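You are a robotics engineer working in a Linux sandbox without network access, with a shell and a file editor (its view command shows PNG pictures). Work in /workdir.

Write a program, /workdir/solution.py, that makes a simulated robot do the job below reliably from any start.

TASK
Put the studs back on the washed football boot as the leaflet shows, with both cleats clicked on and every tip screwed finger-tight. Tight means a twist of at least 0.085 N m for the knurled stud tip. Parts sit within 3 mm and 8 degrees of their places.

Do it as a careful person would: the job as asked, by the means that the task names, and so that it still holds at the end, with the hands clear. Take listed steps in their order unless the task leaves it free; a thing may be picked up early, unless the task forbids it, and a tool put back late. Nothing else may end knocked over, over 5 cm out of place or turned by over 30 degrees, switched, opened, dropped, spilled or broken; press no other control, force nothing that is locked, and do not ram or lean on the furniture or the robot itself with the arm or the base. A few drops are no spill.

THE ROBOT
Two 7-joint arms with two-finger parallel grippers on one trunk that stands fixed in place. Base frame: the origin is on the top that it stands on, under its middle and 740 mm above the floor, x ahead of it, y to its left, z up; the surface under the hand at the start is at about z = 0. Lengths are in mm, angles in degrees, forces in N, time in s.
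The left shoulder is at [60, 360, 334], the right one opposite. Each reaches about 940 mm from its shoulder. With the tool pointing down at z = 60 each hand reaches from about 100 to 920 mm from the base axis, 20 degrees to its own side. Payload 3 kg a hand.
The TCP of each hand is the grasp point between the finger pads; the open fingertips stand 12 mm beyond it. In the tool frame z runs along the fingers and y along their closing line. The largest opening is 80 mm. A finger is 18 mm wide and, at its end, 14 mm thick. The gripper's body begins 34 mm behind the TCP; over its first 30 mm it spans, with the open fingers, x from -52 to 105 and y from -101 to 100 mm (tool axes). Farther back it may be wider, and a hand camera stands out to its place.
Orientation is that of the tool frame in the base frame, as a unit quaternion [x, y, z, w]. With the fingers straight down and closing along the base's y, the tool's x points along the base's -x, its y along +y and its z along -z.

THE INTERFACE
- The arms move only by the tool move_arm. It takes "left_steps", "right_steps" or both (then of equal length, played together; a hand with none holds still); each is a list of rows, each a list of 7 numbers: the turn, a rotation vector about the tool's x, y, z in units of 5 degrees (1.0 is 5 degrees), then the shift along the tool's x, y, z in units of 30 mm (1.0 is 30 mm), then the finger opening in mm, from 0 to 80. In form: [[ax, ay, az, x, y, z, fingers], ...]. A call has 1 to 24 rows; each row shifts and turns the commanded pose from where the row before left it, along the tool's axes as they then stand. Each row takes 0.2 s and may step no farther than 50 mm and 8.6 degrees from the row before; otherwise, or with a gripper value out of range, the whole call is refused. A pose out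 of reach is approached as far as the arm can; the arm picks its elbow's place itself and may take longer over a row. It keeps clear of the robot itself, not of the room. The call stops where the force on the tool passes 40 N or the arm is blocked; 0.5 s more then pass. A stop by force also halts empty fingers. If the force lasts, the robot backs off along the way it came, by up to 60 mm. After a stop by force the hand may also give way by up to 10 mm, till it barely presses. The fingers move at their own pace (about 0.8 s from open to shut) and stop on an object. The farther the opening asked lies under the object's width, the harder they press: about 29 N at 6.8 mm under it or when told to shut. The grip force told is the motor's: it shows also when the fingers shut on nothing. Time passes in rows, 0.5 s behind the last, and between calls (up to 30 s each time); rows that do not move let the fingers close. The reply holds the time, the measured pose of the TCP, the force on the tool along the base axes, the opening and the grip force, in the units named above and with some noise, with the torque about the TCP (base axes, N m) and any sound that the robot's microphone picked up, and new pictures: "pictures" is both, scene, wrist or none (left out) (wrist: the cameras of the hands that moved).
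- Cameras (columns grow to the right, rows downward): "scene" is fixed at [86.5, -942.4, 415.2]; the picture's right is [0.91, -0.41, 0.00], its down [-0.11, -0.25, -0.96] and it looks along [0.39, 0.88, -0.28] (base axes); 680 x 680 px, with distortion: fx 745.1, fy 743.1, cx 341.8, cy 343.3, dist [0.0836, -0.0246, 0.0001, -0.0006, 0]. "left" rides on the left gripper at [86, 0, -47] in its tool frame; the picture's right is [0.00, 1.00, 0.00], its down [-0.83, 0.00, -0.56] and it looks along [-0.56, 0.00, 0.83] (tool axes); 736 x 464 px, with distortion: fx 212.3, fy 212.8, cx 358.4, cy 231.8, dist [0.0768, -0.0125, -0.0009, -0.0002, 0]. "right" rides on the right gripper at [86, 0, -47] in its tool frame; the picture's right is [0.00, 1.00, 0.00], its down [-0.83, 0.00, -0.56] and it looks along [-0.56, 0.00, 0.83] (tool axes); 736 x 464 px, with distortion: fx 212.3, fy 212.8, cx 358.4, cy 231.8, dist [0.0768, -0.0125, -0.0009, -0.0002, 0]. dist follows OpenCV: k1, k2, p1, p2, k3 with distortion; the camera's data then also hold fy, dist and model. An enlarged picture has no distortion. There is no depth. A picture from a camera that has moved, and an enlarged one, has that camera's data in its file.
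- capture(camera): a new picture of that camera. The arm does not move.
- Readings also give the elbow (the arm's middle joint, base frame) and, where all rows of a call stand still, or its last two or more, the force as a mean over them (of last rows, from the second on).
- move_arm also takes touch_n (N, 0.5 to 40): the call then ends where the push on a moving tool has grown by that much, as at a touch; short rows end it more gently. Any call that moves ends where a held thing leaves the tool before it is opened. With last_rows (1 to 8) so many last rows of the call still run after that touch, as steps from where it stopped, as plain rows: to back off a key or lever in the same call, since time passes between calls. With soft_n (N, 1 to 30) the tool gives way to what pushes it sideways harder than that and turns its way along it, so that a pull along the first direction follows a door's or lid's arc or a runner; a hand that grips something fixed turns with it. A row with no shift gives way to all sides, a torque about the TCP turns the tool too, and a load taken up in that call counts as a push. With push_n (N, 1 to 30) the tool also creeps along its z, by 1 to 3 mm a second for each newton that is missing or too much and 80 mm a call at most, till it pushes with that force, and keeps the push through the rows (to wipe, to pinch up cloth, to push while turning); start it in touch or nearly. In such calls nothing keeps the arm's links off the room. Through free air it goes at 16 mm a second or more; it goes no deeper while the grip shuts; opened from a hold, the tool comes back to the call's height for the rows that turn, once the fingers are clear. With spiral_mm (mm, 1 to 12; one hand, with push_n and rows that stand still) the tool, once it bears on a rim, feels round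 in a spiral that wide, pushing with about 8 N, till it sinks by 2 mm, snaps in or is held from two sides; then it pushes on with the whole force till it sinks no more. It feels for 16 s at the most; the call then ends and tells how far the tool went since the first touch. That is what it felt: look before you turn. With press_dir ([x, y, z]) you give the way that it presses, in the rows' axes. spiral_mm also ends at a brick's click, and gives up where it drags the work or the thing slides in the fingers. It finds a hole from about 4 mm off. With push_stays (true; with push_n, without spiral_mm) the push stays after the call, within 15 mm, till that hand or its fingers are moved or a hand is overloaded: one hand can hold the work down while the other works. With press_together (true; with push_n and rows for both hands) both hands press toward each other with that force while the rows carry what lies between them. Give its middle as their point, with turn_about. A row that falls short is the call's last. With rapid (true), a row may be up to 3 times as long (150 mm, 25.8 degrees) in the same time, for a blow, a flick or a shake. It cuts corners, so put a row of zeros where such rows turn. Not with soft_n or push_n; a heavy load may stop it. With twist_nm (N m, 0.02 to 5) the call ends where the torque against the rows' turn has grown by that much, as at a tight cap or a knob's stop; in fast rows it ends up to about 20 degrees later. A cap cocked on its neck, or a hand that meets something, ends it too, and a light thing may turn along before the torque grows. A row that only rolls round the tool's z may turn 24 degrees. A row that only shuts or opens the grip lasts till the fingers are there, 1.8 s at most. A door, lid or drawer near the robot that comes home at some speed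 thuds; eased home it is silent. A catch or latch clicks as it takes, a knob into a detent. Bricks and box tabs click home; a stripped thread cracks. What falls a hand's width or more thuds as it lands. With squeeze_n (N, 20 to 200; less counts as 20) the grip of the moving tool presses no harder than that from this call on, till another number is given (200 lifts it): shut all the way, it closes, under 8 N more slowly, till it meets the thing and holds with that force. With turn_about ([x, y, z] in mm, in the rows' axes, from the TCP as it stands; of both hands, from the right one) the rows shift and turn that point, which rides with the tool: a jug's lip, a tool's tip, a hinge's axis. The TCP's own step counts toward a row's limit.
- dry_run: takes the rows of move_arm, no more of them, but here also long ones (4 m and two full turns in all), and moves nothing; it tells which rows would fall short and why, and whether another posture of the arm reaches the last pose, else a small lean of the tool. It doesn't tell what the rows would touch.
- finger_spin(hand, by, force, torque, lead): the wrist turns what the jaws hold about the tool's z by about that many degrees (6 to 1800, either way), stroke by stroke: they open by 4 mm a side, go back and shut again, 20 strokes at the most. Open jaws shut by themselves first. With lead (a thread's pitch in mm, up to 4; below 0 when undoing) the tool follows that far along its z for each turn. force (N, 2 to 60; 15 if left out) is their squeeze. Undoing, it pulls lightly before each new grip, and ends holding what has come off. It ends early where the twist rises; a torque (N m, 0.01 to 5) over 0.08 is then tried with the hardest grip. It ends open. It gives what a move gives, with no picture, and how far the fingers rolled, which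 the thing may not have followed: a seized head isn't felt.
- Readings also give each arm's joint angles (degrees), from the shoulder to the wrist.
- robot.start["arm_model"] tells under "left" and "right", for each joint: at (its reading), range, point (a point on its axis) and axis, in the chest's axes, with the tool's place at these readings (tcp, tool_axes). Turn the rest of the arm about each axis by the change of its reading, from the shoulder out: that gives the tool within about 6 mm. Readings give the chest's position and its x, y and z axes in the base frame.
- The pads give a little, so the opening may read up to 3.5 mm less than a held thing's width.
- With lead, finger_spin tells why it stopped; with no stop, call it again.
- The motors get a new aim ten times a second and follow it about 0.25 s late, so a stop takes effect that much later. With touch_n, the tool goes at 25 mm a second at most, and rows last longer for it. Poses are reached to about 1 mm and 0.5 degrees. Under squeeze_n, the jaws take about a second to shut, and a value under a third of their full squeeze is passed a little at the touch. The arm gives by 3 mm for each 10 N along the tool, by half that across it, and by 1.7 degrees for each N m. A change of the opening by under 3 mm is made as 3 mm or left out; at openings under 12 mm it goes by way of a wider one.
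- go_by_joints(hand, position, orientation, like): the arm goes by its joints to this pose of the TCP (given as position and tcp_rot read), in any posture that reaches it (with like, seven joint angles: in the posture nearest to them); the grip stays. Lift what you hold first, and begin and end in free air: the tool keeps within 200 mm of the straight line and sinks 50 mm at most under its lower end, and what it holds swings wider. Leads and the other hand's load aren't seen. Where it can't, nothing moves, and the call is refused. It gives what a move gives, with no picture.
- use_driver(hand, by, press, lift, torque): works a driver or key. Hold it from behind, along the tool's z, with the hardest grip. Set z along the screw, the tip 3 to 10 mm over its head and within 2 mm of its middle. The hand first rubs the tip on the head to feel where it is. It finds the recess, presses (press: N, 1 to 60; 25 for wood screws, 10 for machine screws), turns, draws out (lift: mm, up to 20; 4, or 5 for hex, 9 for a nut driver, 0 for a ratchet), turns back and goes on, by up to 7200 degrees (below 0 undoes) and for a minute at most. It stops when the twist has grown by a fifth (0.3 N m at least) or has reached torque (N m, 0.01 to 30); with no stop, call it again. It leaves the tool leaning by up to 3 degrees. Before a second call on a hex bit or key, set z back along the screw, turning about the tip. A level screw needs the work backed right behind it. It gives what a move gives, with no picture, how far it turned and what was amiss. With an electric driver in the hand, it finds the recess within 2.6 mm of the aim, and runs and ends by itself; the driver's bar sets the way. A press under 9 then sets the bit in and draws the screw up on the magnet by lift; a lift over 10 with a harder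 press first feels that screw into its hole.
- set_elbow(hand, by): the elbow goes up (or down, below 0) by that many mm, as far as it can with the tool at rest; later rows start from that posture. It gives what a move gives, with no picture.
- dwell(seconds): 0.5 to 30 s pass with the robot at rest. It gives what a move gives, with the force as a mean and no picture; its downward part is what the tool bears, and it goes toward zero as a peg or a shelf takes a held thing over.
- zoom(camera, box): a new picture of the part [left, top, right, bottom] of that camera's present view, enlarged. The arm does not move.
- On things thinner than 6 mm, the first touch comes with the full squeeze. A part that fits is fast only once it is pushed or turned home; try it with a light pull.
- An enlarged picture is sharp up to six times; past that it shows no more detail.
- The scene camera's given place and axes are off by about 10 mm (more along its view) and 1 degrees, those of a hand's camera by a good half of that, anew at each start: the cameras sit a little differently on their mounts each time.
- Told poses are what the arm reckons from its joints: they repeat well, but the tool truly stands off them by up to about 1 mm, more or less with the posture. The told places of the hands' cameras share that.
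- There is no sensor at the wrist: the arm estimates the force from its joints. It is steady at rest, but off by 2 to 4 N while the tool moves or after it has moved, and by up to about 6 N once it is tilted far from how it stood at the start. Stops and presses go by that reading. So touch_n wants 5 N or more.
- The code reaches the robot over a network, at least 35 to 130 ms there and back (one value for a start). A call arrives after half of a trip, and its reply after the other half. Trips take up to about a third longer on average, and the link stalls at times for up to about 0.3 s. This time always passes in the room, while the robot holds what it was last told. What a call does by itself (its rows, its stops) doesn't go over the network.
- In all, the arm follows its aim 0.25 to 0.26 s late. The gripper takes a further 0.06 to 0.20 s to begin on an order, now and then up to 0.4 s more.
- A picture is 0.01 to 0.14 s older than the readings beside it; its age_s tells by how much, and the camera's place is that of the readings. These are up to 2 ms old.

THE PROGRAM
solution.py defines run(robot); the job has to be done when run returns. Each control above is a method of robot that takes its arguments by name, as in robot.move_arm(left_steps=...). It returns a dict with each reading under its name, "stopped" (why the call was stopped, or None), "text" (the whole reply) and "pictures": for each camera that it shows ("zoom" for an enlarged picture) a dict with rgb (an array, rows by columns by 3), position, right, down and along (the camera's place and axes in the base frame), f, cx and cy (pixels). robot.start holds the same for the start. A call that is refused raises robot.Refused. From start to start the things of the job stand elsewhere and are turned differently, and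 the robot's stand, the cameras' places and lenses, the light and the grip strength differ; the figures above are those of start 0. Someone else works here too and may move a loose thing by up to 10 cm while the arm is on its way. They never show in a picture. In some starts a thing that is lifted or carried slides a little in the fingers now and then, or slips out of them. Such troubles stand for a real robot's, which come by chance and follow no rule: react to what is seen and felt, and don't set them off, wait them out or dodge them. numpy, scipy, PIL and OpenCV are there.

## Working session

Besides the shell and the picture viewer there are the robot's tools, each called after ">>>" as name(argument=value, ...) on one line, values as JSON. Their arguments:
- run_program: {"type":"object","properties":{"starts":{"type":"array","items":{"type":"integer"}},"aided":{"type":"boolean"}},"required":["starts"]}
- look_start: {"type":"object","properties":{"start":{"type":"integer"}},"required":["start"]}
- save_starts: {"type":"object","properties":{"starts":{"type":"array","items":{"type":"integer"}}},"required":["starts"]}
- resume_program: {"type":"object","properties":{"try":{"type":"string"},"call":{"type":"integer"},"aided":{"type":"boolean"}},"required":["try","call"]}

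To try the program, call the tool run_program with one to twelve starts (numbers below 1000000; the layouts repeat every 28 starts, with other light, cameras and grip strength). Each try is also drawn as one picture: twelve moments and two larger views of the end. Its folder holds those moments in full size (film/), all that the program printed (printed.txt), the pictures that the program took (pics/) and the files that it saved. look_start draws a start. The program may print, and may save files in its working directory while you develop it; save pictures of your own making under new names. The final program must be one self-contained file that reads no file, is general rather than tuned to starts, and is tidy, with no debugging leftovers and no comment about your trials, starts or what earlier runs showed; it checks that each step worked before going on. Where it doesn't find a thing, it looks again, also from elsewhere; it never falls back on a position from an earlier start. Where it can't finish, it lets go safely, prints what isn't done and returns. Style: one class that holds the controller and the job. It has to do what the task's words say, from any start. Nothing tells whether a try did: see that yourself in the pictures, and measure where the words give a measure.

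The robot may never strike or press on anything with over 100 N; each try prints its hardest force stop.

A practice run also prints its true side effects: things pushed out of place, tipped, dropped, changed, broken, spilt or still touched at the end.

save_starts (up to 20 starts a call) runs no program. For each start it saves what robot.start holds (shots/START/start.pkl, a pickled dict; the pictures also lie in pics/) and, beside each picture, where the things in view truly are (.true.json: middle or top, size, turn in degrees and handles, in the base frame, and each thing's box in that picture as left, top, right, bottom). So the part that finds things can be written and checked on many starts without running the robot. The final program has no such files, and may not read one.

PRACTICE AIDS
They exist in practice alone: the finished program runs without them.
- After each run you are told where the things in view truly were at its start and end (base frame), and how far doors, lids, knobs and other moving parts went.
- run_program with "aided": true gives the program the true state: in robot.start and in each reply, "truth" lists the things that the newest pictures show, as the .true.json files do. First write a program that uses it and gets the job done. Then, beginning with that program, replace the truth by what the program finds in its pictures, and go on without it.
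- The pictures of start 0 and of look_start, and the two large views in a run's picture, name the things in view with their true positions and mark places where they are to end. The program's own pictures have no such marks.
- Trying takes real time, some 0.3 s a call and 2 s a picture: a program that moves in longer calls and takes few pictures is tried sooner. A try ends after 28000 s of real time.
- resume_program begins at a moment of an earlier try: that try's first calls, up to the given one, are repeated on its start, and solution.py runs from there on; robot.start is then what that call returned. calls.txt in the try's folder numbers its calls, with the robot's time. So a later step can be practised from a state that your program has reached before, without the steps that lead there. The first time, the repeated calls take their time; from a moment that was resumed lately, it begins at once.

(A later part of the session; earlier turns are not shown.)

```bash
cd /workdir && sed -n 1,520p job.py
```

```text
"""Puts the cleats, collars and tips back on a football boot that stands sole up.

Lengths are in mm, angles in degrees; places are in the base frame unless a name says otherwise.
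"""
import itertools
from collections import Counter

import cv2
import numpy as np
from scipy.optimize import least_squares, minimize
from scipy.spatial import ConvexHull
from scipy.spatial.distance import cdist
from scipy.spatial.transform import Rotation

HANDS = ("left", "right")
UP = np.array([0.0, 0.0, 1.0])

# The arms: link offsets in each link's own axes, and the signs that mirror the left arm's joints.
UPPER_ARM = np.array([82.5, 0.0, 316.0])
FOREARM = np.array([-82.5, 0.0, 384.0])
WRIST = np.array([-88.0, 0.0, 207.0])
MIRROR = {"left": np.array([-1, 1, -1, 1, -1, 1, -1]), "right": np.ones(7)}
# How far the fingertips stand beyond the TCP, and the opening under which the fingers are empty.
FINGERTIP = 12.0
EMPTY = 3.5
# The posture of an idle arm, a place of work that is near neither arm's base, and a journey's least bend of the wrist.
PARKED = np.array([0.0, -40, 0, 65, 0, 90, -30])
AFAR = np.array([700.0, 0, 0])
WRIST_BEND = 5.0
# Balls (x, y, z, radius) that enclose a hand with its camera, in the tool frame.
PALM = np.array([[0, y, z, 48] for y in (-65, 0, 65) for z in (-60, -110)]
                + [[0, -35, -10, 32], [0, 35, -10, 32], [90, 0, -67, 24], [50, 0, -80, 24]], float)

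# The leaflet: the lean of its face, and its green drawings as (across, up the face, half width, half height).
LEAFLET_LEAN = np.radians(63.0)
DRAWINGS = np.array([[152, 197, 46, 19], [58, 182, 48, 27], [-67, 174, 37, 23], [-173, 170, 24, 23],
                     [134, 51, 68, 30], [32, 39, 38, 27], [-53, 74, 48, 20], [-151, 68, 47, 16]])

# The wooden boards and the plate of the boot's stand (length, width, height), and the shoulders of the peg board's pins.
BOARDS = {"peg board": (200, 100, 12), "block": (150, 100, 18)}
PLATE = (100, 154, 10)
PINS = np.array([[x, y, 16.0] for x in (-75, -25, 25, 75) for y in (-25, 25)])

# The boot, from its middle, with the heel toward +y: its seats, the height of a bush's rim and of the sole, the
# stand's bolts, and sections of its body as (y, half width, level where it narrows, underside, half width there).
BUSHES = np.array([[-21, 91, 150.0], [21, 91, 150.0], [-28, -5, 146.4], [28, -5, 146.4],
                   [-29, -50, 146.4], [29, -50, 146.4]])
PEGS = np.array([[0, -27, 147.3], [-3, -90, 147.3]])
SEATS = np.vstack([BUSHES, PEGS])
RIM = 1.1
SOLE = 141.0
DECK = 143.5
BOLTS = np.array([[x, y, 12] for x in (-38, 38) for y in (-9, 119)])
SECTIONS = [(-131, 8, 115, 110, 4), (-120, 25, 116, 105, 14), (-100, 38, 118, 97, 16), (-70, 46, 116, 86, 18),
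            (-45, 48, 112, 75, 20), (-20, 46, 106, 63, 20), (10, 43, 98, 41, 18), (80, 39, 98, 42, 23),
            (100, 37, 98, 42, 20), (115, 29, 98, 43, 13), (125, 16, 100, 55, 6), (130, 6, 100, 95, 3)]

# The leaflet's steps, in their order.
STEPS = [(kind, seat) for kind, seats in (("cleat", PEGS), ("orange", BUSHES[:2]), ("tip", BUSHES[:2]),
                                          ("white", BUSHES[2:]), ("tip", BUSHES[2:])) for seat in seats]
NAMES = {"cleat": "cleat", "orange": "orange collar", "white": "white collar", "tip": "tip"}
# How far the top of each part stands over its seat's top when it is home, and by how much that may be missed.
TOPS = {"cleat": 10.0, "orange": 4.1, "white": 4.1, "tip": 14.5}
SEATED = 1.3
# Screwing: the thread's pitch, and the twists (N m) that are asked for, the second if the fingers slip at the first.
PITCH = 0.8
TWISTS = (0.105, 0.09)
# Rolls of the tool, to and fro, that ease a part onto its seat.
WRIGGLE = (13, 13, -13, -13, -13, -13, 13, 13)
# Grips at the table: tilts of the tool, veerings of the way out of a cramped one, and the most that a roomy one costs.
TILTS = (0, 8, -8, 16, -16, 24, -24, -30, 30, -36, 37, 44, 47, 50, 55, 60)
VEERS = [size * np.array([x, y, 0]) for size in (0.15, 0.4) for x in (-1, 0, 1) for y in (-1, 0, 1)]
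ROOMY = 4.0
# Places to look down on, from the boot's middle, in rounds.
LOOKOUTS = [np.array([[-100, 0], [70, 250], [120, 0], [70, -250]]),
            np.array([[-90, 170], [170, 150], [170, -150], [-90, -170]]),
            np.array([[20, 430], [230, 380], [300, 100], [20, -430]])]
# Places on the stand's plate that the boot hides from above, and the merit of a listed part that was seen closely.
NOOKS = np.array([[x, y, 0] for x in (-30, 30) for y in range(15, 110, 18)])
SURE = 2.0

# The parts: (radius, height) outlines about their middles; the tilts at which they can rest; the height of the
# body that the pads take; how far above a standing part's foot the fingertips stay; the opening that they read.
SHAPES = {
    "cleat": {"profile": np.array([[0, -1], [3.2, -1], [3.2, -7], [6.5, -7], [6.95, -6.5], [6.95, 1], [4.3, 6.95],
                                   [0, 6.95]]),
              "tilts": (0, 90, 113, 180), "grip": -3.0, "fingertips": 1.5, "width": 12.8},
    "orange": {"profile": np.array([[5.5, -4.3], [6.2, -5], [8.3, -5], [8.95, -4.3], [8.95, 4.3], [8.3, 5], [6.2, 5],
                                    [5.5, 4.3]]),
               "tilts": (0, 90), "grip": 0.0, "fingertips": 2.0, "width": 16.7},
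    "white": {"profile": np.array([[5.5, -2.8], [6.2, -3.5], [8.3, -3.5], [8.95, -2.8], [8.95, 2.8], [8.3, 3.5],
                                   [6.2, 3.5], [5.5, 2.8]]),
              "tilts": (0, 90), "grip": 0.0, "fingertips": 1.3, "width": 16.7},
    "tip": {"profile": np.array([[0, -8], [2.45, -8], [2.45, -2.5], [6.85, -2.5], [6.85, 5.5], [4.4, 8], [0, 8]]),
            "tilts": (0, 51, 90, 135, 180), "grip": 1.5, "fingertips": 6.8, "width": 12.6},
}


class Trouble(Exception):
    """A step did not work."""


class BootJob:
    """The controller of both arms and the job."""

    def __init__(self, robot):
        self.robot = robot
        self.state = robot.start
        model = robot.start["arm_model"]
        self.shoulder = {h: np.add(robot.start["chest position"], model[h]["point"][1]) for h in HANDS}
        self.limits = {h: np.array(model[h]["range"], float) for h in HANDS}
        self.opening = dict.fromkeys(HANDS, 80.0)
        self.mount = {h: np.zeros(6) for h in HANDS}
        self.lens = {h: self.lens_in_tool(h) for h in HANDS}
        self.tint = {h: np.ones(3, np.float32) for h in HANDS}
        self.sole = {}
        self.boot = None
        self.leaflet = None
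        self.boards = {}
        self.loose = []
        self.blanks = []
        self.lost = []
        self.failed = []
        self.memo = {}
        self.dice = np.random.default_rng(0)
        self.done = {}
        self.begun = set()
        self.doubted = set()
        self.adrift = False
        self.snapped = False
        self.underway = None
        self.held = dict.fromkeys(HANDS)
        self.inside = dict.fromkeys(HANDS)
        self.shell, self.finger = self.gripper_shell(), self.finger_shell()
        self.hulls = self.hull_planes(SECTIONS[:6]), self.hull_planes(SECTIONS[5:])

    # ------------------------------------------------------------------ geometry

    @staticmethod
    def turn(axis, degrees):
        """Rotation matrices about the axis 0, 1 or 2, for an angle or an array of angles."""
        angle = np.radians(np.asarray(degrees, float))
        i, j = (axis + 1) % 3, (axis + 2) % 3
        matrix = np.zeros(angle.shape + (3, 3))
        matrix[..., axis, axis] = 1
        matrix[..., i, i] = matrix[..., j, j] = np.cos(angle)
        matrix[..., j, i] = np.sin(angle)
        matrix[..., i, j] = -np.sin(angle)
        return matrix

    def attitude(self, yaw, tilt=0.0, bank=0.0):
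        """The tool pointing down, turned by yaw, tilted about its closing line (above 0 lifts the camera) and banked."""
        return self.turn(2, yaw) @ self.turn(1, 180 + tilt) @ self.turn(0, bank)

    @staticmethod
    def unit(vector):
        return vector / np.maximum(np.linalg.norm(vector, axis=-1, keepdims=True), 1e-9)

    @staticmethod
    def angle_between(first, second):
        return np.degrees(Rotation.from_matrix(first.T @ second).magnitude())

    # ------------------------------------------------------------------ kinematics

    def links(self, hand, joints):
        """Places of elbow, wrist and TCP, and the axes of each link, for rows of joint angles."""
        angles = np.atleast_2d(joints) * MIRROR[hand]
        axes = list(itertools.accumulate((self.turn(2 - k % 2, angles[:, k]) for k in range(7)), np.matmul))
        elbow = self.shoulder[hand] + axes[2] @ UPPER_ARM
        wrist = elbow + axes[3] @ FOREARM
        return elbow, wrist, wrist + axes[5] @ WRIST, axes

    def postures(self, hand, place, axes, margin=5.0):
        """Rows of joint angles that reach a pose, found for a fine series of angles of the last joint."""
        last = np.arange(-209.0, 209.0, 1.5)
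        sixth = axes @ self.turn(2, -last)
        reach = place - sixth @ WRIST - self.shoulder[hand]
        upper, fore = np.linalg.norm(UPPER_ARM), np.linalg.norm(FOREARM)
        straight = np.arctan2(UPPER_ARM[0], UPPER_ARM[2]) - np.arctan2(FOREARM[0], FOREARM[2])
        found = []
        with np.errstate(invalid="ignore"):
            bend = np.degrees(straight + np.arccos(((reach ** 2).sum(1) - upper ** 2 - fore ** 2) / (2 * upper * fore)))
            in_fourth = self.turn(1, -bend) @ UPPER_ARM + FOREARM
            in_sixth = np.einsum("nji,nj->ni", sixth, reach)
            sine = np.degrees(np.arcsin(-in_sixth[:, 1] / in_fourth[:, 0]))
            for roll in (sine, 180 - sine):
                pitch = np.degrees(np.arctan2(in_fourth[:, 0] * np.cos(np.radians(roll)), in_fourth[:, 2])
                                   - np.arctan2(in_sixth[:, 0], in_sixth[:, 2]))
                third = sixth @ self.turn(1, -pitch) @ self.turn(2, -roll) @ self.turn(1, -bend)
                for sign in (1, -1):
                    first_three = np.degrees([np.arctan2(sign * third[:, 1, 2], sign * third[:, 0, 2]),
                                              sign * np.arccos(third[:, 2, 2]),
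                                              np.arctan2(sign * third[:, 2, 1], -sign * third[:, 2, 0])])
                    angles = (np.array([*first_three, bend, roll, pitch]).T + 180) % 360 - 180
                    found.append(np.c_[angles, last] * MIRROR[hand])
        found = np.vstack(found)
        low, high = self.limits[hand].T
        return found[((found > low + margin) & (found < high - margin)).all(1)]

    def strain(self, hand, joints):
        """How awkward postures are: a swung elbow, a rolled forearm and joints near their limits count."""
        joints = np.atleast_2d(joints)
        low, high = self.limits[hand].T
        room = np.minimum(joints - low, high - joints)
        near = (np.clip(1 - room / [25, 25, 25, 14, 25, 25, 30], 0, None) ** 2).sum(1)
        return (joints[:, 0] / 150) ** 4 + (joints[:, 2] / 70) ** 2 + (joints[:, 4] / 70) ** 2 + 4 * near

    def follow(self, hand, joints, poses):
        """The postures that carry one posture on through nearby poses, till a limit is in the way."""
        chain = [joints]
        low, high = self.limits[hand].T
        for place, goal in poses:
            for _ in range(3):
                elbow, wrist, tcp, axes = self.links(hand, joints)
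                hinges = np.array([axes[k][0][:, 2 - k % 2] for k in range(7)]) * MIRROR[hand][:, None]
                levers = tcp - np.vstack([[self.shoulder[hand]] * 3, elbow, wrist, wrist, tcp])
                jacobian = np.c_[np.cross(hinges, levers), 300 * hinges].T
                miss = np.r_[place - tcp[0], 300 * Rotation.from_matrix(goal @ axes[6][0].T).as_rotvec()]
                joints = joints + np.degrees(np.linalg.pinv(jacobian) @ miss)
            if np.linalg.norm(miss) > 1 or (joints < low + 3).any() or (joints > high - 3).any() \
                    or abs(joints - chain[-1]).max() > 15:
                break
            chain.append(joints)
        return np.array(chain)

    # ------------------------------------------------------------------ clearances

    @staticmethod
    def box_points(low, high, spacing):
        """Points on the faces of a box."""
        counts = [int(np.ceil((b - a) / spacing)) + 1 for a, b in zip(low, high)]
        grid = np.array(list(itertools.product(*map(np.linspace, low, high, counts))))
        return grid[((grid == low) | (grid == high)).any(1)]

    def gripper_shell(self):
        """Points on the gripper's body, its fittings and its camera, in the tool frame."""
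        body = self.box_points([-1, -102, -104], [1, 102, -34], 14)
        body = np.vstack([np.c_[share * np.interp(body[:, 2], [-104, -34], [30, 20]), body[:, 1:]][
            (abs(share) == 1) | (body[:, 2] == -34) | (abs(body[:, 1]) == 102)] for share in (-1, -0.33, 0.33, 1)])
        camera = self.box_points([-13, -14, -13], [13, 14, 13], 13) @ self.turn(1, 34) + [91.5, 0, -67.5]
        rod = np.linspace([30, 0, -90], [80, 0, -68], 5)
        flange = [[45 * np.cos(a), 45 * np.sin(a), z] for a in np.radians(range(0, 360, 20)) for z in (-107, -125, -143, -160)]
        return np.unique(np.vstack([body, camera, rod, flange, self.box_points([-53, -17, -81], [-31, 17, -45], 12),
                                    self.box_points([-42, -91, -145], [42, -45, -108], 23),
                                    self.box_points([-6, 45, -128], [6, 104, -104], 20)]), axis=0)

    def finger_shell(self):
        """Points on one finger when the gripper is shut, in the tool frame."""
        pad = [(x, y, z) for x in range(-9, 10, 3) for y in (0, 7.25, 14.5) for z in range(-6, 13, 3)
               if abs(x) == 9 or z == FINGERTIP]
        return np.vstack([pad, self.box_points([-10, 10, -34], [10, 26, -20], 20), [[-10, 21, -13], [10, 21, -13]]])

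    def hand_points(self, opening):
        """Points on the whole hand at this opening, in the tool frame."""
        finger = self.finger + [0, opening / 2, 0]
        return np.vstack([self.shell, finger, finger * [1, -1, 1]])

    def arm_balls(self, hand, joints):
        """Balls that enclose the moving links: their middles for each posture, and their radii."""
        elbow, wrist, tcp, axes = self.links(hand, joints)
        shoulder = np.broadcast_to(self.shoulder[hand], elbow.shape)
        layout = [(shoulder, 1, [0, 55, 0], 68), (shoulder, 1, [0, -55, 0], 68), (shoulder, 1, [0, 0, 100], 72),
                  (shoulder, 2, [0, 0, 190], 68), (shoulder, 2, [35, 0, 255], 72),
                  (elbow, 3, [0, 50, 0], 64), (elbow, 3, [0, -50, 0], 64), (elbow, 3, [-55, 0, 65], 72),
                  (wrist, 4, [0, 0, -255], 64), (wrist, 4, [0, 0, -190], 66),
                  *[(wrist, 4, [0, y, z], 50) for y in (-65, 0, 65) for z in (-130, -65)],
                  *[(wrist, 4, [0, y, 0], 50) for y in (-75, -30, 30, 75)],
                  (wrist, 5, [-44, 0, 0], 52), (tcp, 6, [0, 0, -190], 50), (tcp, 6, [0, 0, -235], 50)]
        return (np.stack([origin + axes[link] @ offset for origin, link, offset, _ in layout], axis=1),
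                np.array([radius for *_, radius in layout], float))

    @staticmethod
    def box_distance(points, low, high):
        beyond = np.maximum(np.subtract(low, points), np.subtract(points, high))
        return np.linalg.norm(np.maximum(beyond, 0), axis=-1) + np.minimum(beyond.max(-1), 0)

    @staticmethod
    def rod_distance(points, start, end, radius):
        start, span = np.asarray(start, float), np.subtract(end, start)
        share = np.clip((points - start) @ span / (span @ span), 0, 1)
        return np.linalg.norm(points - start - share[..., None] * span, axis=-1) - radius

    def local(self, points, pose):
        """Points in the frame of a thing that stands on the table at (x, y, yaw)."""
        return (points - [pose[0], pose[1], 0]) @ self.turn(2, pose[2])

    def placed(self, points, pose):
        """Points of a thing's own frame in the base frame."""
        return points @ self.turn(2, -pose[2]) + [pose[0], pose[1], 0]

    @staticmethod
    def hull_planes(sections):
        """The planes that bound the boot's body between these sections."""
        corners = [(side * x, y, z) for y, width, level, underside, narrow in sections for side in (-1, 1)
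                   for x, z in ((width, SOLE), (width, level), (narrow, underside))]
        return np.unique(ConvexHull(corners).equations.round(3), axis=0)

    def boot_distance(self, points):
        """Distance to the boot and its post."""
        own = self.local(points, self.boot)
        found = np.minimum(self.box_distance(own, [-48, -131, 41], [48, 130, SOLE]),
                           self.box_distance(own, [-10, 49, 0], [10, 81, 60]))
        near = own[found < 30]
        body = np.min([(near @ planes[:, :3].T + planes[:, 3]).max(1) for planes in self.hulls], axis=0)
        found[found < 30] = np.maximum(found[found < 30], np.minimum(body, self.box_distance(near, [-10, 49, 0], [10, 81, 60])))
        return found

    def stud_distance(self, points):
        """Distance to the space that the studs take up."""
        if self.boot is None:
            return np.full(points.shape[:-1], 99.0)
        return self.box_distance(self.local(points, self.boot), [-38, -100, 140], [38, 100, 164])

    def seat_distance(self, points):
        """Distance to the single bushes and pegs, with what may be on them."""
        found = self.stud_distance(points)
        near = found < 26
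        if near.any():
            latest = {tuple(seat): kind for kind, seat in STEPS if (kind, *seat) in self.begun}
            own, kinds = self.local(points[near], self.boot), [latest.get(tuple(seat)) for seat in SEATS]
            beside = cdist(own[:, :2], SEATS[:, :2]) - [10.5 if kind else 6.5 for kind in kinds]
            above = own[:, 2:] - SEATS[:, 2] - [TOPS.get(kind, RIM) + 1.5 for kind in kinds]
            found[near] = np.maximum(beside, above).min(1)
        return found

    def leaflet_distance(self, points):
        """Distance to the leaflet, taken as a solid wedge whose face rises from the frame's y axis."""
        own = self.local(points, self.leaflet)
        face = own[..., 2] * np.cos(LEAFLET_LEAN) - own[..., 0] * np.sin(LEAFLET_LEAN)
        return np.maximum(face, self.box_distance(own, [0, -212, -20], [200, 212, 267]))

    def room_distance(self, points):
        """Distance to the tall things: wall, camera mast, arm bases, boot and leaflet."""
        found = [self.rod_distance(points, [-10, 0, 0], [-10, 0, 40], 62),
                 self.box_distance(points, [-125, -30, 80], [68, 30, 112]),
                 self.rod_distance(points, [-20, 0, 110], [-200, 0, 800], 30),
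                 self.box_distance(points, [-260, -90, 800], [-50, 90, 1000])]
        if self.boot is not None:
            found += [self.boot[0] + 480 - points[..., 0], self.boot_distance(points),
                      np.maximum(self.boot[1] + 720 - points[..., 1], points[..., 2] - 280)]
        if self.leaflet is not None:
            found.append(self.leaflet_distance(points))
        else:
            found.append(np.maximum(points[..., 2] - 275, 330 - points[..., 0]))
        return np.minimum.reduce(found)

    def base_distance(self, hand, points):
        """Distance to the fixed foot and the column of an arm."""
        x, y, z = self.shoulder[hand]
        return np.minimum(self.rod_distance(points, [x, y, 0], [x, y, z], 70),
                          self.box_distance(points, [x - 155, y - 97, -20], [x - 15, y + 97, 25]))

    def base_room(self, points):
        """Distance to the space that the robot keeps free of hands around the bases of its arms."""
        return np.minimum(*(self.base_distance(hand, points) for hand in HANDS)) - 33

    def slabs(self):
        """The poses and sizes of the boards and of the plate of the boot's stand."""
        plate = np.r_[self.placed(np.array([0, 55, 0]), self.boot)[:2], self.boot[2]]
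        return [(pose, BOARDS[name]) for name, pose in self.boards.items()] + [(plate, PLATE)]

    def slab_distance(self, points):
        halves = [(pose, np.divide(size, [2, 2, 1])) for pose, size in self.slabs()]
        return np.minimum.reduce([self.box_distance(self.local(points, pose), -half, half) for pose, half in halves])

    def pins(self):
        return self.placed(PINS, self.boards["peg board"]) if "peg board" in self.boards else PINS[:0]

    def low_distance(self, points, spare=None):
        """Distance to the slabs, the stand's bolts, the pins and the loose parts, but for those at the spared place."""
        small = [at for at in (*(part["at"] for part in self.loose), *self.pins() - 5 * UP)
                 if spare is None or np.linalg.norm((at - spare)[:2]) > 9]
        small = np.vstack([*small, self.placed(BOLTS - 4 * UP, self.boot)])
        return np.minimum(cdist(points, small).min(1) - 10, self.slab_distance(points))

    def distances(self, points, spare=None):
        """The least distances of each set of points to the tall things, the arm bases, the seats and the low things."""
        low = np.full(points.shape[:-1], 30.0)
        if self.boot is not None:
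            near = (points[..., 2] < 50) | (self.stud_distance(points) < 30)
            low[near] = self.low_distance(points[near], spare)
        return np.min([self.room_distance(points), self.base_room(points), self.seat_distance(points), low], axis=2)

    def hand_clearance(self, places, axes, opening):
        """The least distance of the hand to the tall things and the arm bases, for each pose."""
        points = np.einsum("nij,kj->nki", axes, self.hand_points(opening)) + places[:, None]
        return np.minimum(self.room_distance(points), self.base_room(points)).min(1)

    def arm_distances(self, hand, joints, partner):
        """The least distances of the arm's links, in each posture, to the room, its own base, its hand and the other arm."""
        balls, radii = self.arm_balls(hand, joints)
        whole, whole_radii = self.all_balls(hand, joints)
        other = self.other(hand)
        room = np.minimum.reduce([self.room_distance(balls), self.stud_distance(balls) - 10, balls[..., 2] - 25,
                                  self.base_distance(other, balls) - 15])
        return np.array([(room - radii).min(1), (self.base_distance(hand, balls[:, 10:]) - 15 - radii[10:]).min(1),
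                         self.ball_gap(whole[:, len(radii):], PALM[:, 3], balls[:, :5], radii[:5]) + 15,
                         self.ball_gap(whole, whole_radii, *self.all_balls(other, partner)) - 10])

    def arm_clearance(self, hand, joints, partner):
        return self.arm_distances(hand, joints, partner).min(0)

    def all_balls(self, hand, joints):
        """Balls that enclose the arm and its hand."""
        balls, radii = self.arm_balls(hand, joints)
        _, _, tcp, axes = self.links(hand, joints)
        palm = np.einsum("nij,kj->nki", axes[6], PALM[:, :3]) + tcp[:, None]
        return np.concatenate([balls, palm], axis=1), np.r_[radii, PALM[:, 3]]

    @staticmethod
    def ball_gap(first, first_radii, second, second_radii):
        gaps = np.linalg.norm(first[:, :, None] - second[:, None], axis=-1) - first_radii[:, None] - second_radii
        return gaps.min((1, 2))

    def free_air(self, hand, joints):
        """For each posture on a journey, all the clearances of hand, load and arm; the last is that to the other arm."""
        _, _, tcp, axes = self.links(hand, joints)
        loaded = np.vstack([self.hand_points(self.opening[hand]), [0, 0, 22]])
        points = np.einsum("nij,kj->nki", axes[6], loaded) + tcp[:, None]
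        return np.vstack([self.distances(points), points[..., 2].min(1) - 15,
                          self.arm_distances(hand, joints, self.joints(self.other(hand)))]).T

    # ------------------------------------------------------------------ moves

    @staticmethod
    def other(hand):
        return HANDS[hand == "left"]

    def joints(self, hand):
        return np.array(self.state[f"{hand}_joint angles"], float)

    def pose(self, hand):
        return (np.array(self.state[f"{hand}_position"], float),
                Rotation.from_quat(self.state[f"{hand}_tcp_rot"]).as_matrix())

    def call(self, control, **arguments):
        """Runs a control that moves the robot, keeps its readings, and notices a snap or a part that slips out."""
        self.state = getattr(self.robot, control)(**arguments)
        self.snapped |= any(line.startswith("heard") and ("snap" in line or "click" in line)
                            for line in self.state["text"].splitlines())
        for hand, held in self.held.items():
            if held and self.state[f"{hand}_width"] < EMPTY:
                self.held[hand] = None
                self.lost.append(self.pose(hand)[0])
                raise Trouble(f"the {NAMES[held['kind']]} slipped out of the fingers")
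        return self.state

    def route(self, hand, goal):
        """Postures that lead to the goal through free air: two trees grow toward each other from the journey's ends.

        Near an end, a clearance may be about as small as it is there.
        """
        ends = np.array([self.joints(hand), goal])
        end_gaps = self.free_air(hand, ends)

        def farthest(first, second):
            path = np.linspace(first, second, int(abs(second - first).max() / 2.5) + 2)
            away = np.maximum(abs(path[:, None] - ends).max(2, keepdims=True) - 5, 0)
            needed = np.minimum((end_gaps - 1.5 + margin / 50 * away).min(1), margin)
            for start in range(0, len(path), 8):
                tight = (self.free_air(hand, path[start:start + 8]) < needed[start:start + 8]).any(1)
                if tight.any():
                    return path[max(start + tight.argmax() - 2, 0)]
            return second

        def grown(tree, aim):
            branch = min(tree, key=lambda branch: np.linalg.norm((branch[-1] - aim) * [1, 1, 1, 1, 1, 1, 0.3]))
            tree.append(branch + [farthest(branch[-1], aim)])
            return tree[-1]

        dice, bounds = self.dice, self.limits[hand] + [10, -10]
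        bounds[5, 0] = min(WRIST_BEND, *ends[:, 5])
        for margin, rounds in ((25, 80), (14, 200), (8, 400)):
            trees = [[ends[0]]], [[ends[1]]]
            for step in range(rounds):
                side = step % 2
                joints = trees[side][max(dice.integers(len(trees[side]), size=2))][-1]
                if step < 5:
                    aim = self.shifted(hand, ends[side], [0, 80, 80, 200, 200][step] * UP, np.eye(3)) if step else ends[0]
                elif dice.uniform() < 0.6:
                    spin = Rotation.from_rotvec(dice.normal(0, 8, 3), degrees=True).as_matrix()
                    aim = self.shifted(hand, joints, dice.normal([10, 0, 50], 30), spin)
                else:
                    aim = joints + dice.normal(0, dice.choice([6, 15, 30]), 7) + dice.uniform(0, 0.6) * (PARKED - joints)
                here = grown(trees[side], np.clip(aim, *bounds.T))
                there = grown(trees[1 - side], here[-1])
                if (here[-1] == there[-1]).all():
                    nodes = (here[:-1] + there[::-1])[::1 - 2 * side]
                    chain = [0]
                    while chain[-1] < len(nodes) - 1:
                        chain.append(next((far for far in range(len(nodes) - 1, chain[-1] + 1, -1)
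                                           if farthest(nodes[chain[-1]], nodes[far]) is nodes[far]), chain[-1] + 1))
                    return [nodes[k] for k in chain[1:]]
        raise Trouble(f"there is no free way for the {hand} arm")

    def shifted(self, hand, joints, shift, spin):
        """The nearest posture in which the tool is shifted and turned so, or else the same posture."""
        _, _, tcp, axes = self.links(hand, joints)
        options = self.postures(hand, tcp[0] + shift, spin @ axes[6][0], margin=8)
        return options[np.linalg.norm(options - joints, axis=1).argmin()] if len(options) else joints

    def legs(self, hand, goal):
        """The postures along a route, near enough to each other for the arm to keep to it."""
        nodes = [self.joints(hand), *self.route(hand, goal)]
        counts = np.ceil((abs(np.diff(nodes, axis=0)) / [50, 50, 50, 50, 70, 70, 110]).max(1) + 1e-6).astype(int)
        return [joints for start, end, count in zip(nodes, nodes[1:], counts) for joints in np.linspace(start, end, count + 1)[1:]]

    def travel(self, hand, goal):
        """Takes the arm to a posture, and plans anew if it strays from its route."""
        legs = self.legs(hand, goal)
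        for _ in range(40):
            joints = legs.pop(0)
            _, _, tcp, axes = self.links(hand, np.linspace(self.joints(hand), joints, 25)[1:])
            try:
                self.call("go_by_joints", hand=hand, position=tcp[-1].tolist(), like=joints.tolist(),
                          orientation=Rotation.from_matrix(axes[6][-1]).as_quat().tolist())
            except self.robot.Refused:
                self.sweep(hand, zip(tcp, axes[6]))
            if self.state["stopped"] or np.linalg.norm(self.pose(hand)[0] - tcp[-1]) > 10:
                break
```

```bash
cd /workdir && sed -n 520,900p job.py
```

```text
                break
            if not legs:
                return
            if abs(self.joints(hand) - joints).max() > 8:
                legs = self.legs(hand, goal)
        raise Trouble(f"the {hand} arm was held up on its way")

    def sweep(self, hand, poses, **options):
        """Moves the tool through the poses, from where it is measured to be."""
        here, now = self.pose(hand)
        rows = []
        for place, axes in poses:
            spin = Rotation.from_matrix(now.T @ axes).as_rotvec(degrees=True)
            rows.append([*spin / 5, *now.T @ (place - here) / 30, self.opening[hand]])
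            here, now = place, axes
        if self.call("move_arm", **{f"{hand}_steps": np.array(rows).tolist()}, **options)["stopped"] and not options:
            raise Trouble(f"the {hand} hand met something")

    def glide(self, hand, place, axes=None, step=30.0, **options):
        """Moves the tool in a straight line."""
        here, now = self.pose(hand)
        spin = Rotation.from_matrix(now.T @ (now if axes is None else axes)).as_rotvec(degrees=True)
        count = int(np.clip(np.ceil(max(np.linalg.norm(place - here) / step, np.linalg.norm(spin) / 6)), 1, 24))
        self.sweep(hand, [(here + share * (place - here), now @ Rotation.from_rotvec(share * spin, degrees=True).as_matrix())
                          for share in np.arange(1, count + 1) / count], **options)

    def fingers(self, hand, opening, **options):
        """Opens or shuts the fingers and tells the opening that they reach."""
        self.opening[hand] = float(opening)
        self.call("move_arm", **{f"{hand}_steps": [[0.0] * 6 + [float(opening)]] * 2}, **options)
        return self.state[f"{hand}_width"]

    def best_posture(self, hand, place, axes, clearance=15.0):
        """The easiest posture for a pose that keeps its distance, with its strain, or None."""
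        options = self.postures(hand, place, axes)
        if len(options):
            options = options[np.argsort(self.strain(hand, options))][::max(1, len(options) // 40)]
            gaps = self.arm_clearance(hand, options, self.parked(self.other(hand), place))
            costs = np.where(gaps > clearance, self.strain(hand, options) + np.clip(1 - gaps / 50, 0, 1), np.inf)
            if np.isfinite(costs.min()):
                return options[costs.argmin()], costs.min()
        return None

    def parked(self, hand, work):
        """The posture of an idle arm: it leans back, and turns its narrow side to work that is near its base."""
        x, y = (work - self.shoulder[hand])[:2]
        heading = np.clip(MIRROR[hand][0] * np.degrees(np.arctan2(y, x)), -35, 90) if np.hypot(x, y) < 330 else 0
        return np.r_[heading, PARKED[1:6], np.clip(self.joints(hand)[6], -120, 60)]

    def park(self, hand, work):
        """Takes an arm out of the way of the other arm's work at a place; the other makes room first if need be."""
        goal = self.parked(hand, work)
        if abs(self.joints(hand) - goal)[:6].max() > 6:
            if self.free_air(hand, goal)[0, -1] < 12:
                self.travel(self.other(hand), self.parked(self.other(hand), AFAR))
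            self.travel(hand, goal)

    # ------------------------------------------------------------------ cameras

    def lens_in_tool(self, hand):
        """A hand camera's data, with its told place and axes in the tool frame."""
        picture = self.state["pictures"][hand]
        place, axes = self.pose(hand)
        return {**picture, "hand": hand, "position": (picture["position"] - place) @ axes,
                **{key: picture[key] @ axes for key in ("right", "down", "along")}}

    def lens_at(self, hand, place, axes):
        """A hand camera's data for a pose of the tool."""
        lens = self.lens[hand]
        return {**lens, "position": place + axes @ lens["position"],
                **{key: axes @ lens[key] for key in ("right", "down", "along")}}

    def viewpoint(self, picture, mount=None):
        """Where a picture was truly taken from: its told place and axes, corrected by the mount's error."""
        mount = self.mount[picture["hand"]] if mount is None else mount
        axes = np.array([picture["right"], picture["down"], picture["along"]]).T
        return picture["position"] + axes @ mount[:3], axes @ Rotation.from_rotvec(mount[3:], degrees=True).as_matrix()

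    def project(self, picture, points, mount=None):
        """Pixels of points; those behind the camera or far outside its view come out far off the picture."""
        place, axes = self.viewpoint(picture, mount)
        seen = (points - place) @ axes
        flat = seen[..., :2] / np.maximum(seen[..., 2:], 1e-3)
        if "dist" in picture:
            k1, k2, p1, p2 = picture["dist"][:4]
            square = np.minimum((flat ** 2).sum(-1, keepdims=True), 4.5)
            flat = flat * (1 + k1 * square + k2 * square ** 2 + 2 * np.clip(flat, -2, 2) @ [[p2], [p1]]) + square * [p2, p1]
        return np.clip(flat * [picture["f"], picture.get("fy", picture["f"])] + [picture["cx"], picture["cy"]], -9e3, 9e3)

    @staticmethod
    def within(picture, pixels, border=0):
        return ((pixels >= border) & (pixels <= np.subtract(picture["rgb"].shape[1::-1], 1 + border))).all(-1)

    def photograph(self, hand, box=None):
        """A picture of a hand's camera, or of a box in its view, without the camera's colour cast."""
        reply = self.robot.capture(camera=hand) if box is None else self.robot.zoom(camera=hand, box=box)
        picture, = reply["pictures"].values()
        return {**picture, "rgb": picture["rgb"] / self.tint[hand], "hand": hand, "opening": self.opening[hand],
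                "arms": {h: self.joints(h) for h in HANDS}}

    def zoom(self, hand, points, margin):
        """An enlarged picture that shows the points with a margin around them."""
        lens = self.lens_at(hand, *self.pose(hand))
        corners = np.reshape(points, (-1, 1, 3)) + margin * np.vstack([np.eye(3), -np.eye(3)])
        pixels = self.project(lens, corners.reshape(-1, 3))
        full = np.array(lens["rgb"].shape[1::-1], float)
        size = full * np.clip((np.ptp(pixels, axis=0) / full).max(), 1 / 6, 1)
        corner = np.clip((pixels.min(0) + pixels.max(0) - size) / 2, 0, full - size)
        return self.photograph(hand, np.r_[corner, corner + size].astype(int).tolist())

    def in_sight(self, picture, points):
        """Which points lie in the picture and are hidden neither by the room nor by the arms."""
        shown = self.within(picture, self.project(picture, points), 16)
        ends = points[shown]
        sight = self.viewpoint(picture)[0] - ends
        rays = ends[:, None] + sight[:, None] * np.linspace(0, 0.9, 45)[:, None] ** 1.5
        lens = self.lens[picture["hand"]]
        in_tool = -sight @ self.viewpoint(picture)[1] @ [lens["right"], lens["down"], lens["along"]]
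        gaps = [self.room_distance(rays).min(1), self.seat_distance(rays).min(1),
                *(self.base_distance(h, rays).min(1) for h in HANDS),
                np.where(abs(in_tool[:, 1]) < -in_tool[:, 0] * (picture["opening"] / 2 + 26) / 77,
                         in_tool[:, 2] + 0.85 * in_tool[:, 0], 1)]
        for hand, joints in picture["arms"].items():
            balls, radii = (self.arm_balls if hand == picture["hand"] else self.all_balls)(hand, joints)
            offsets = balls - ends[:, None]
            shares = np.clip(np.einsum("nki,ni->nk", offsets, sight) / (sight ** 2).sum(1, keepdims=True), 0, 0.9)
            gaps.append((np.linalg.norm(offsets - shares[..., None] * sight[:, None], axis=-1) - radii).min(1))
        shown[shown] = np.minimum.reduce(gaps) > 0
        return shown

    def sight_map(self, picture, grid):
        """Which points of a fine grid are in sight."""
        coarse = self.in_sight(picture, grid[3::6, 3::6]).astype(np.uint8)
        return cv2.resize(coarse, grid.shape[1::-1], interpolation=cv2.INTER_NEAREST) > 0

    @staticmethod
    def level_grid(middle, half, pitch):
        """A level grid of points about a middle; its rows run along y and its columns along x."""
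        xs, ys = (np.arange(-round(h / pitch), round(h / pitch) + 1) * pitch for h in np.broadcast_to(half, 2))
        return np.stack([*np.meshgrid(xs, ys), np.zeros((len(ys), len(xs)))], axis=-1) + middle

    def sample(self, picture, grid, image=None):
        """The picture's colours, or the values of an image made from it, at a grid of points."""
        image = (picture["rgb"] if image is None else image).astype(np.float32)
        pixels = self.project(picture, grid).astype(np.float32)
        return cv2.remap(image, pixels, None, cv2.INTER_LINEAR, borderMode=cv2.BORDER_REPLICATE)

    def can_see(self, eye, target, margin):
        """Whether the line of sight to a part passes everything else by a margin."""
        sight = np.linspace(target + 2 * UP, eye, 40)[1:]
        return min(self.room_distance(sight).min(), self.low_distance(sight, target).min()) > margin

    def look_at(self, hand, target, distances, attitudes, raised=0.0):
        """Takes the easiest posture in which the target shows so many degrees over the picture's middle, if there is one."""
        self.park(self.other(hand), target)
        lens, found = self.lens[hand], []
        sight = self.turn(1, raised) @ lens["along"]
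        for distance, (yaw, tilt) in itertools.product(distances, attitudes):
            axes = self.attitude(yaw, tilt)
            posture = self.best_posture(hand, target - axes @ (lens["position"] + distance * sight), axes)
            if posture and self.free_air(hand, posture[0]).min() > 15:
                found.append(posture)
        if found:
            self.travel(hand, min(found, key=lambda posture: posture[1])[0])
            self.call("dwell", seconds=0.5)
        return bool(found)

    def look_down(self, hand, target, heights):
        """Brings a hand's camera about straight over the target, and tells whether it could."""
        return self.look_at(hand, target, heights, itertools.product((0, 180, -25, 25, 155, 205), (14, 22)), raised=15)

    def handiest(self, spot):
        """The hands, first the one whose shoulder is at the easier distance from a spot."""
        return sorted(self.sole, key=lambda hand: abs(np.linalg.norm((spot - self.shoulder[hand])[:2]) - 480))

    # ------------------------------------------------------------------ the boot and the leaflet

    @staticmethod
    def greenness(rgb):
        red, green, blue = np.moveaxis(rgb.astype(np.float32), -1, 0)
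        return (green - np.maximum(red, blue)) / (green + 12)

    @staticmethod
    def likeness(image, pattern):
        """Normalised correlation with an image of values from 0 to 1. A faint weave makes blank areas score 0."""
        weave = 0.02 * (np.indices(image.shape).sum(0) % 2)
        return cv2.matchTemplate(np.float32(image + weave), np.float32(pattern), cv2.TM_CCOEFF_NORMED)

    def spot_boot(self, picture):
        """The boot's (x, y, yaw) from the green patch of its sole and the brass on it, or None."""
        def brass(pose):
            windows = [self.sample(picture, self.level_grid(bush, 8, 1.0)) for bush in self.placed(BUSHES, pose)]
            return sum((window[..., 0] / (window[..., 1] + 1)).max() for window in windows)

        grid = self.level_grid([400, 0, SOLE], (400, 700), 2.0)
        green = (self.greenness(self.sample(picture, grid)) > 0.12).astype(np.uint8)
        count, labels = cv2.connectedComponents(cv2.morphologyEx(green, cv2.MORPH_OPEN, np.ones((3, 3))))
        for points in (grid[labels == label][:, :2] for label in range(1, count)):
            (x, y), size, turned = cv2.minAreaRect(points.astype(np.float32))
            if 230 < max(size) < 280 and 75 < min(size) < 112 and 4 * len(points) > 0.6 * size[0] * size[1]:
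                yaw = (turned + 90 * (size[0] < size[1])) % 180 - 90
                return np.array(max((x, y, yaw), (x, y, yaw + 180), key=brass))
        return None

    def spot_leaflet(self, picture):
        """The leaflet's (x, y, yaw) from the pattern of its green drawings, or None."""
        green = np.clip((self.greenness(picture["rgb"]) - 0.03) / 0.09, 0, 1)
        slant = np.array([[0, 1, 0], [np.cos(LEAFLET_LEAN), 0, np.sin(LEAFLET_LEAN)], [0, 0, 0]])
        pose, quality = np.array([490.0, -100, 0]), 0.0
        for pitch, ahead, aside, swing in ((8, 200, 480, 24), (3, 15, 24, 4)):
            face = self.level_grid([0, 120, 0], (216, 120), pitch)[..., None, :2]
            pattern = np.linalg.norm((face - DRAWINGS[:, :2]) / DRAWINGS[:, 2:], axis=-1).min(-1) < 1
            strip = self.level_grid([0, 120, 0], (216 + aside, 120), pitch) @ slant
            found = []
            for shift in itertools.product(range(-ahead, ahead + 1, pitch), [0], np.arange(-swing, swing + 1, pitch / 3)):
                seen = self.sample(picture, self.placed(strip, pose + shift), green)
                match = self.likeness(seen, pattern)[0]
                foot = self.placed(np.array([0, pitch * match.argmax() - aside, 0]), pose + shift)
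                found.append((match.max(), *foot[:2], pose[2] + shift[2]))
            quality, *pose = max(found)
            pose = np.array(pose)
        return pose if quality > 0.48 else None

    def get_bearings(self, hand):
        """Finds the camera's colour cast, the boot and the leaflet from high above; then calibrates the camera."""
        for x, y in ((310, -40), (380, -180), (450, -320), (330, 140), (250, -100)):
            if not self.look_down(hand, np.array([x, y, 0.0]), (480, 520)):
                continue
            picture = self.photograph(hand)
            table = self.level_grid([280, 0, 5], (180, 450), 8)
            grey = np.median(self.sample(picture, table)[self.in_sight(picture, table)], axis=0)
            self.tint[hand] *= grey / grey.mean()
            picture["rgb"] /= grey / grey.mean()
            boot = self.spot_boot(picture)
            if self.leaflet is None:
                self.leaflet = self.spot_leaflet(picture)
            if boot is not None and self.leaflet is not None:
                self.boot = boot
                self.calibrate(hand)
                self.boot = self.sole[hand][:3].copy()
                leaflet = self.spot_leaflet(picture)
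                self.leaflet = self.leaflet if leaflet is None else leaflet
                return
        raise Trouble(f"the {hand} camera does not find the boot and the leaflet")

    def find_boot_again(self):
        """Looks from high above where the boot stands now."""
        self.adrift = False
        for hand, (x, y) in itertools.product(HANDS, ((0, 0), (80, -60), (80, 60))):
            if self.look_down(hand, np.r_[self.boot[:2] + (x, y), 0], (480, 520)):
                boot = self.spot_boot(self.photograph(hand))
                if boot is not None:
                    shift = np.r_[(boot - self.boot)[:2], (boot - self.boot + 90)[2] % 180 - 90]
                    for sole in [self.boot, *self.sole.values()]:
                        sole[:3] += shift * (np.linalg.norm(shift * [1, 1, 1.5]) > 5)
                    return
        raise Trouble("the boot is not to be found")

    def bush_ring(self, picture, near, reach, collared=False):
        """Where a bush's brass ring shows in the level plane through near, with the match's quality.

        Inside a collar the ring's outer edge takes on the collar's colour, so there its hole is matched.
        """
        pitch = 0.15
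        red, green, _ = np.moveaxis(self.sample(picture, self.level_grid(near, reach + 6.9, pitch)), -1, 0)
        brass = np.clip(((red - green) / (red + green + 10) - 0.01) / 0.08, 0, 1)
        radius = np.linalg.norm(self.level_grid([0, 0, 0], 6.9, pitch), axis=-1)
        if collared:
            ring, hole = np.interp(radius, [2.3, 2.8, 3.5, 4.2], [0, 1, 1, 0]), np.interp(radius, [2.1, 2.6], [1, 0])
            match = cv2.matchTemplate(brass, np.float32(ring / ring.sum() - hole / hole.sum()), cv2.TM_CCORR)
        else:
            match = self.likeness(brass, np.interp(radius, [2.8, 3.1, 4.8, 5.1], [0, 1, 1, 0]))
        row, column = np.add(np.unravel_index(match[1:-1, 1:-1].argmax(), np.subtract(match.shape, 2)), 1)
        peak = [index + 0.5 * (a - c) / min(a - 2 * b + c, -1e-6) for index, (a, b, c) in
                ((column, match[row, column - 1:column + 2]), (row, match[row - 1:row + 2, column]))]
        return near + np.r_[(np.array(peak) - (len(match) - 1) / 2) * pitch, 0], match[row, column]

    def on_sole(self, hand, points, sole=None):
        """Points of the boot's frame as this arm reckons them."""
        sole = self.sole[hand] if sole is None else sole
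        return self.placed(points, sole) + sole[3] * UP

    def calibrate(self, hand):
        """Looks at the bushes from several sides to find both the sole's pose and the camera's mount."""
        self.sole[hand] = np.r_[self.boot, 0.0]
        middle = self.on_sole(hand, BUSHES.mean(0))
        heading = np.degrees(np.arctan2(*(middle - self.shoulder[hand])[1::-1]))
        sightings, views = [], 0
        for distance, swing, tilt in ((0, 0, 0), (150, -70, 25), (150, 0, 0), (150, 80, 35), (330, 160, 20), (150, 160, 5),
                                      (150, 110, -10), (150, 30, 40)):
            attitudes = itertools.product(heading + MIRROR[hand][0] * (swing + np.array([-15, 0, 15])), (tilt - 8, tilt, tilt + 8))
            if distance and not self.look_at(hand, middle, distance + np.array([0, 30, 65]), attitudes):
                continue
            before = len(sightings)
            for group in (BUSHES[:2], BUSHES[2:]):
                picture = self.zoom(hand, self.on_sole(hand, group), 20)
                for bush in group:
                    ring, quality = self.bush_ring(picture, self.on_sole(hand, bush), 14 if views < 4 else 5)
                    if quality > 0.55:
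                        sightings.append((picture, bush, self.project(picture, ring), views))
            if len(sightings) >= before + 3:
                views += 1
                error = self.adjust(hand, sightings)
                if views >= 5 and error < 0.2:
                    return
            else:
                del sightings[before:]
        if views < 4 or error > 0.4:
            del self.sole[hand]
            raise Trouble(f"the {hand} camera does not make out the bushes")

    def adjust(self, hand, sightings):
        """Fits the mount and the sole's pose to sighted bushes and tells the usual miss in mm."""
        views = sightings[-1][3] + 1

        def misses(values):
            mount, sole, wobble = values[:6], values[6:10], values[10:].reshape(views, 3)
            seen = [(self.project(picture, self.on_sole(hand, bush, sole) + wobble[view], mount) - pixel) * 170 / picture["f"]
                    for picture, bush, pixel, view in sightings]
            return np.r_[np.ravel(seen) / 0.07, wobble.ravel() / 0.25, mount / [8, 8, 8, 1, 1, 1], sole[3] / 0.8]

        fit = least_squares(misses, np.r_[self.mount[hand], self.sole[hand], np.zeros(3 * views)], loss="soft_l1", f_scale=2)
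        self.mount[hand], self.sole[hand] = fit.x[:6], fit.x[6:10]
        return 0.07 * np.median(abs(fit.fun[:2 * len(sightings)]))

    # ------------------------------------------------------------------ outlines of the turned parts

    def outline(self, picture, part, jaws=None):
        """Points (from its middle) and tangents of the edges that a part shows; jaws or a slab may hide some of them."""
        profile, middle, axis = SHAPES[part["kind"]]["profile"], part["at"], part["axis"]
        eye = self.viewpoint(picture)[0] - middle
        toward = self.unit(eye - (eye @ axis) * axis + 1e-6 * np.cross(axis, [0.6, 0.8, 0]))
        frame = np.array([toward, np.cross(axis, toward), axis])
        eye = frame @ eye
        points, tangents = [], []
        for radius, level in profile[profile[:, 0] > 0]:
            angles = np.linspace(0, 2 * np.pi, int(7 * radius), endpoint=False)
            points.append(np.c_[radius * np.cos(angles), radius * np.sin(angles), np.full(len(angles), level)])
            tangents.append(np.c_[-np.sin(angles), np.cos(angles), 0 * angles])
        for (r0, h0), (r1, h1) in zip(profile, profile[1:]):
            cosine = (r0 + (r1 - r0) * (eye[2] - h0) / (h1 - h0)) / max(eye[0], 1e-6) if h1 > h0 else 2
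            for sine in np.sqrt(1 - cosine ** 2) * np.array([1, -1]) if abs(cosine) < 1 else ():
                ends = np.array([[r0 * cosine, r0 * sine, h0], [r1 * cosine, r1 * sine, h1]])
                points.append(np.linspace(*ends, int((h1 - h0) / 0.9) + 2)[1:-1])
                tangents.append(np.tile(self.unit(ends[1] - ends[0]), (len(points[-1]), 1)))
        points, tangents = np.vstack(points), np.vstack(tangents)
        sight = points[:, None] + self.unit(eye - points)[:, None] * np.arange(0.4, 20, 0.5)[:, None]
        cells = np.clip(np.stack([sight[..., 2] + 10, np.hypot(sight[..., 0], sight[..., 1])]) * 20, 0, 399).astype(int)
        section = cv2.fillPoly(np.zeros((400, 400), np.uint8), [np.round((profile + [0, 10]) * 20).astype(np.int32)], 1)
        hidden = cv2.erode(section, np.ones((5, 5)))[cells[0], cells[1]].any(1)
        if jaws is not None:
            place, axes, opening = jaws
            x, y, z = np.moveaxis((sight @ frame + middle - place) @ axes, -1, 0)
            hidden |= ((abs(x) < 10) & (z < FINGERTIP + 0.7) & (abs(abs(y) - opening / 2 - 7) < 7.9)).any(1)
        elif self.slab_distance(middle) < 25:
            hidden |= (self.slab_distance(sight[:, 2::4] @ frame + middle) < -0.3).any(1)
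        return points[~hidden] @ frame, tangents[~hidden] @ frame

    def ribs(self, picture, part):
        """Points (from its middle) and tangents of the knurl that a tip shows in an enlarged picture."""
        axis = part["axis"]
        side = np.cross(axis, self.unit(self.viewpoint(picture)[0] - part["at"]))
        count = int(90 * np.linalg.norm(side)) * (part["kind"] == "tip")
        angles, side = np.linspace(-1.2, 1.2, count), self.unit(side)
        spiral = np.c_[6.85 * np.cos(angles), 6.85 * np.sin(angles), np.arange(count) * 0.382 % 1 * 6 - 1.5]
        points = spiral @ [np.cross(side, axis), side, axis]
        points = points[self.slab_distance(points + part["at"] + 9 * np.cross(side, axis)) > 0]
        return points, np.tile(axis, (len(points), 1))

    def edges_in(self, picture, points, tangents):
        """Pixels and normals of edge points."""
        pixels, ahead = self.project(picture, np.array([points, points + 0.1 * tangents]))
        return pixels, self.unit(ahead - pixels)[:, ::-1] * [1, -1]

    def scale_at(self, picture, point):
        """Pixels to the millimetre at a point."""
        place, axes = self.viewpoint(picture)
        return picture["f"] / max((point - place) @ axes[:, 2], 1.0)

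    def cut_out(self, picture, point, radius, scale):
        """The part of an enlarged picture around a point, at no more than so many pixels to the millimetre."""
```

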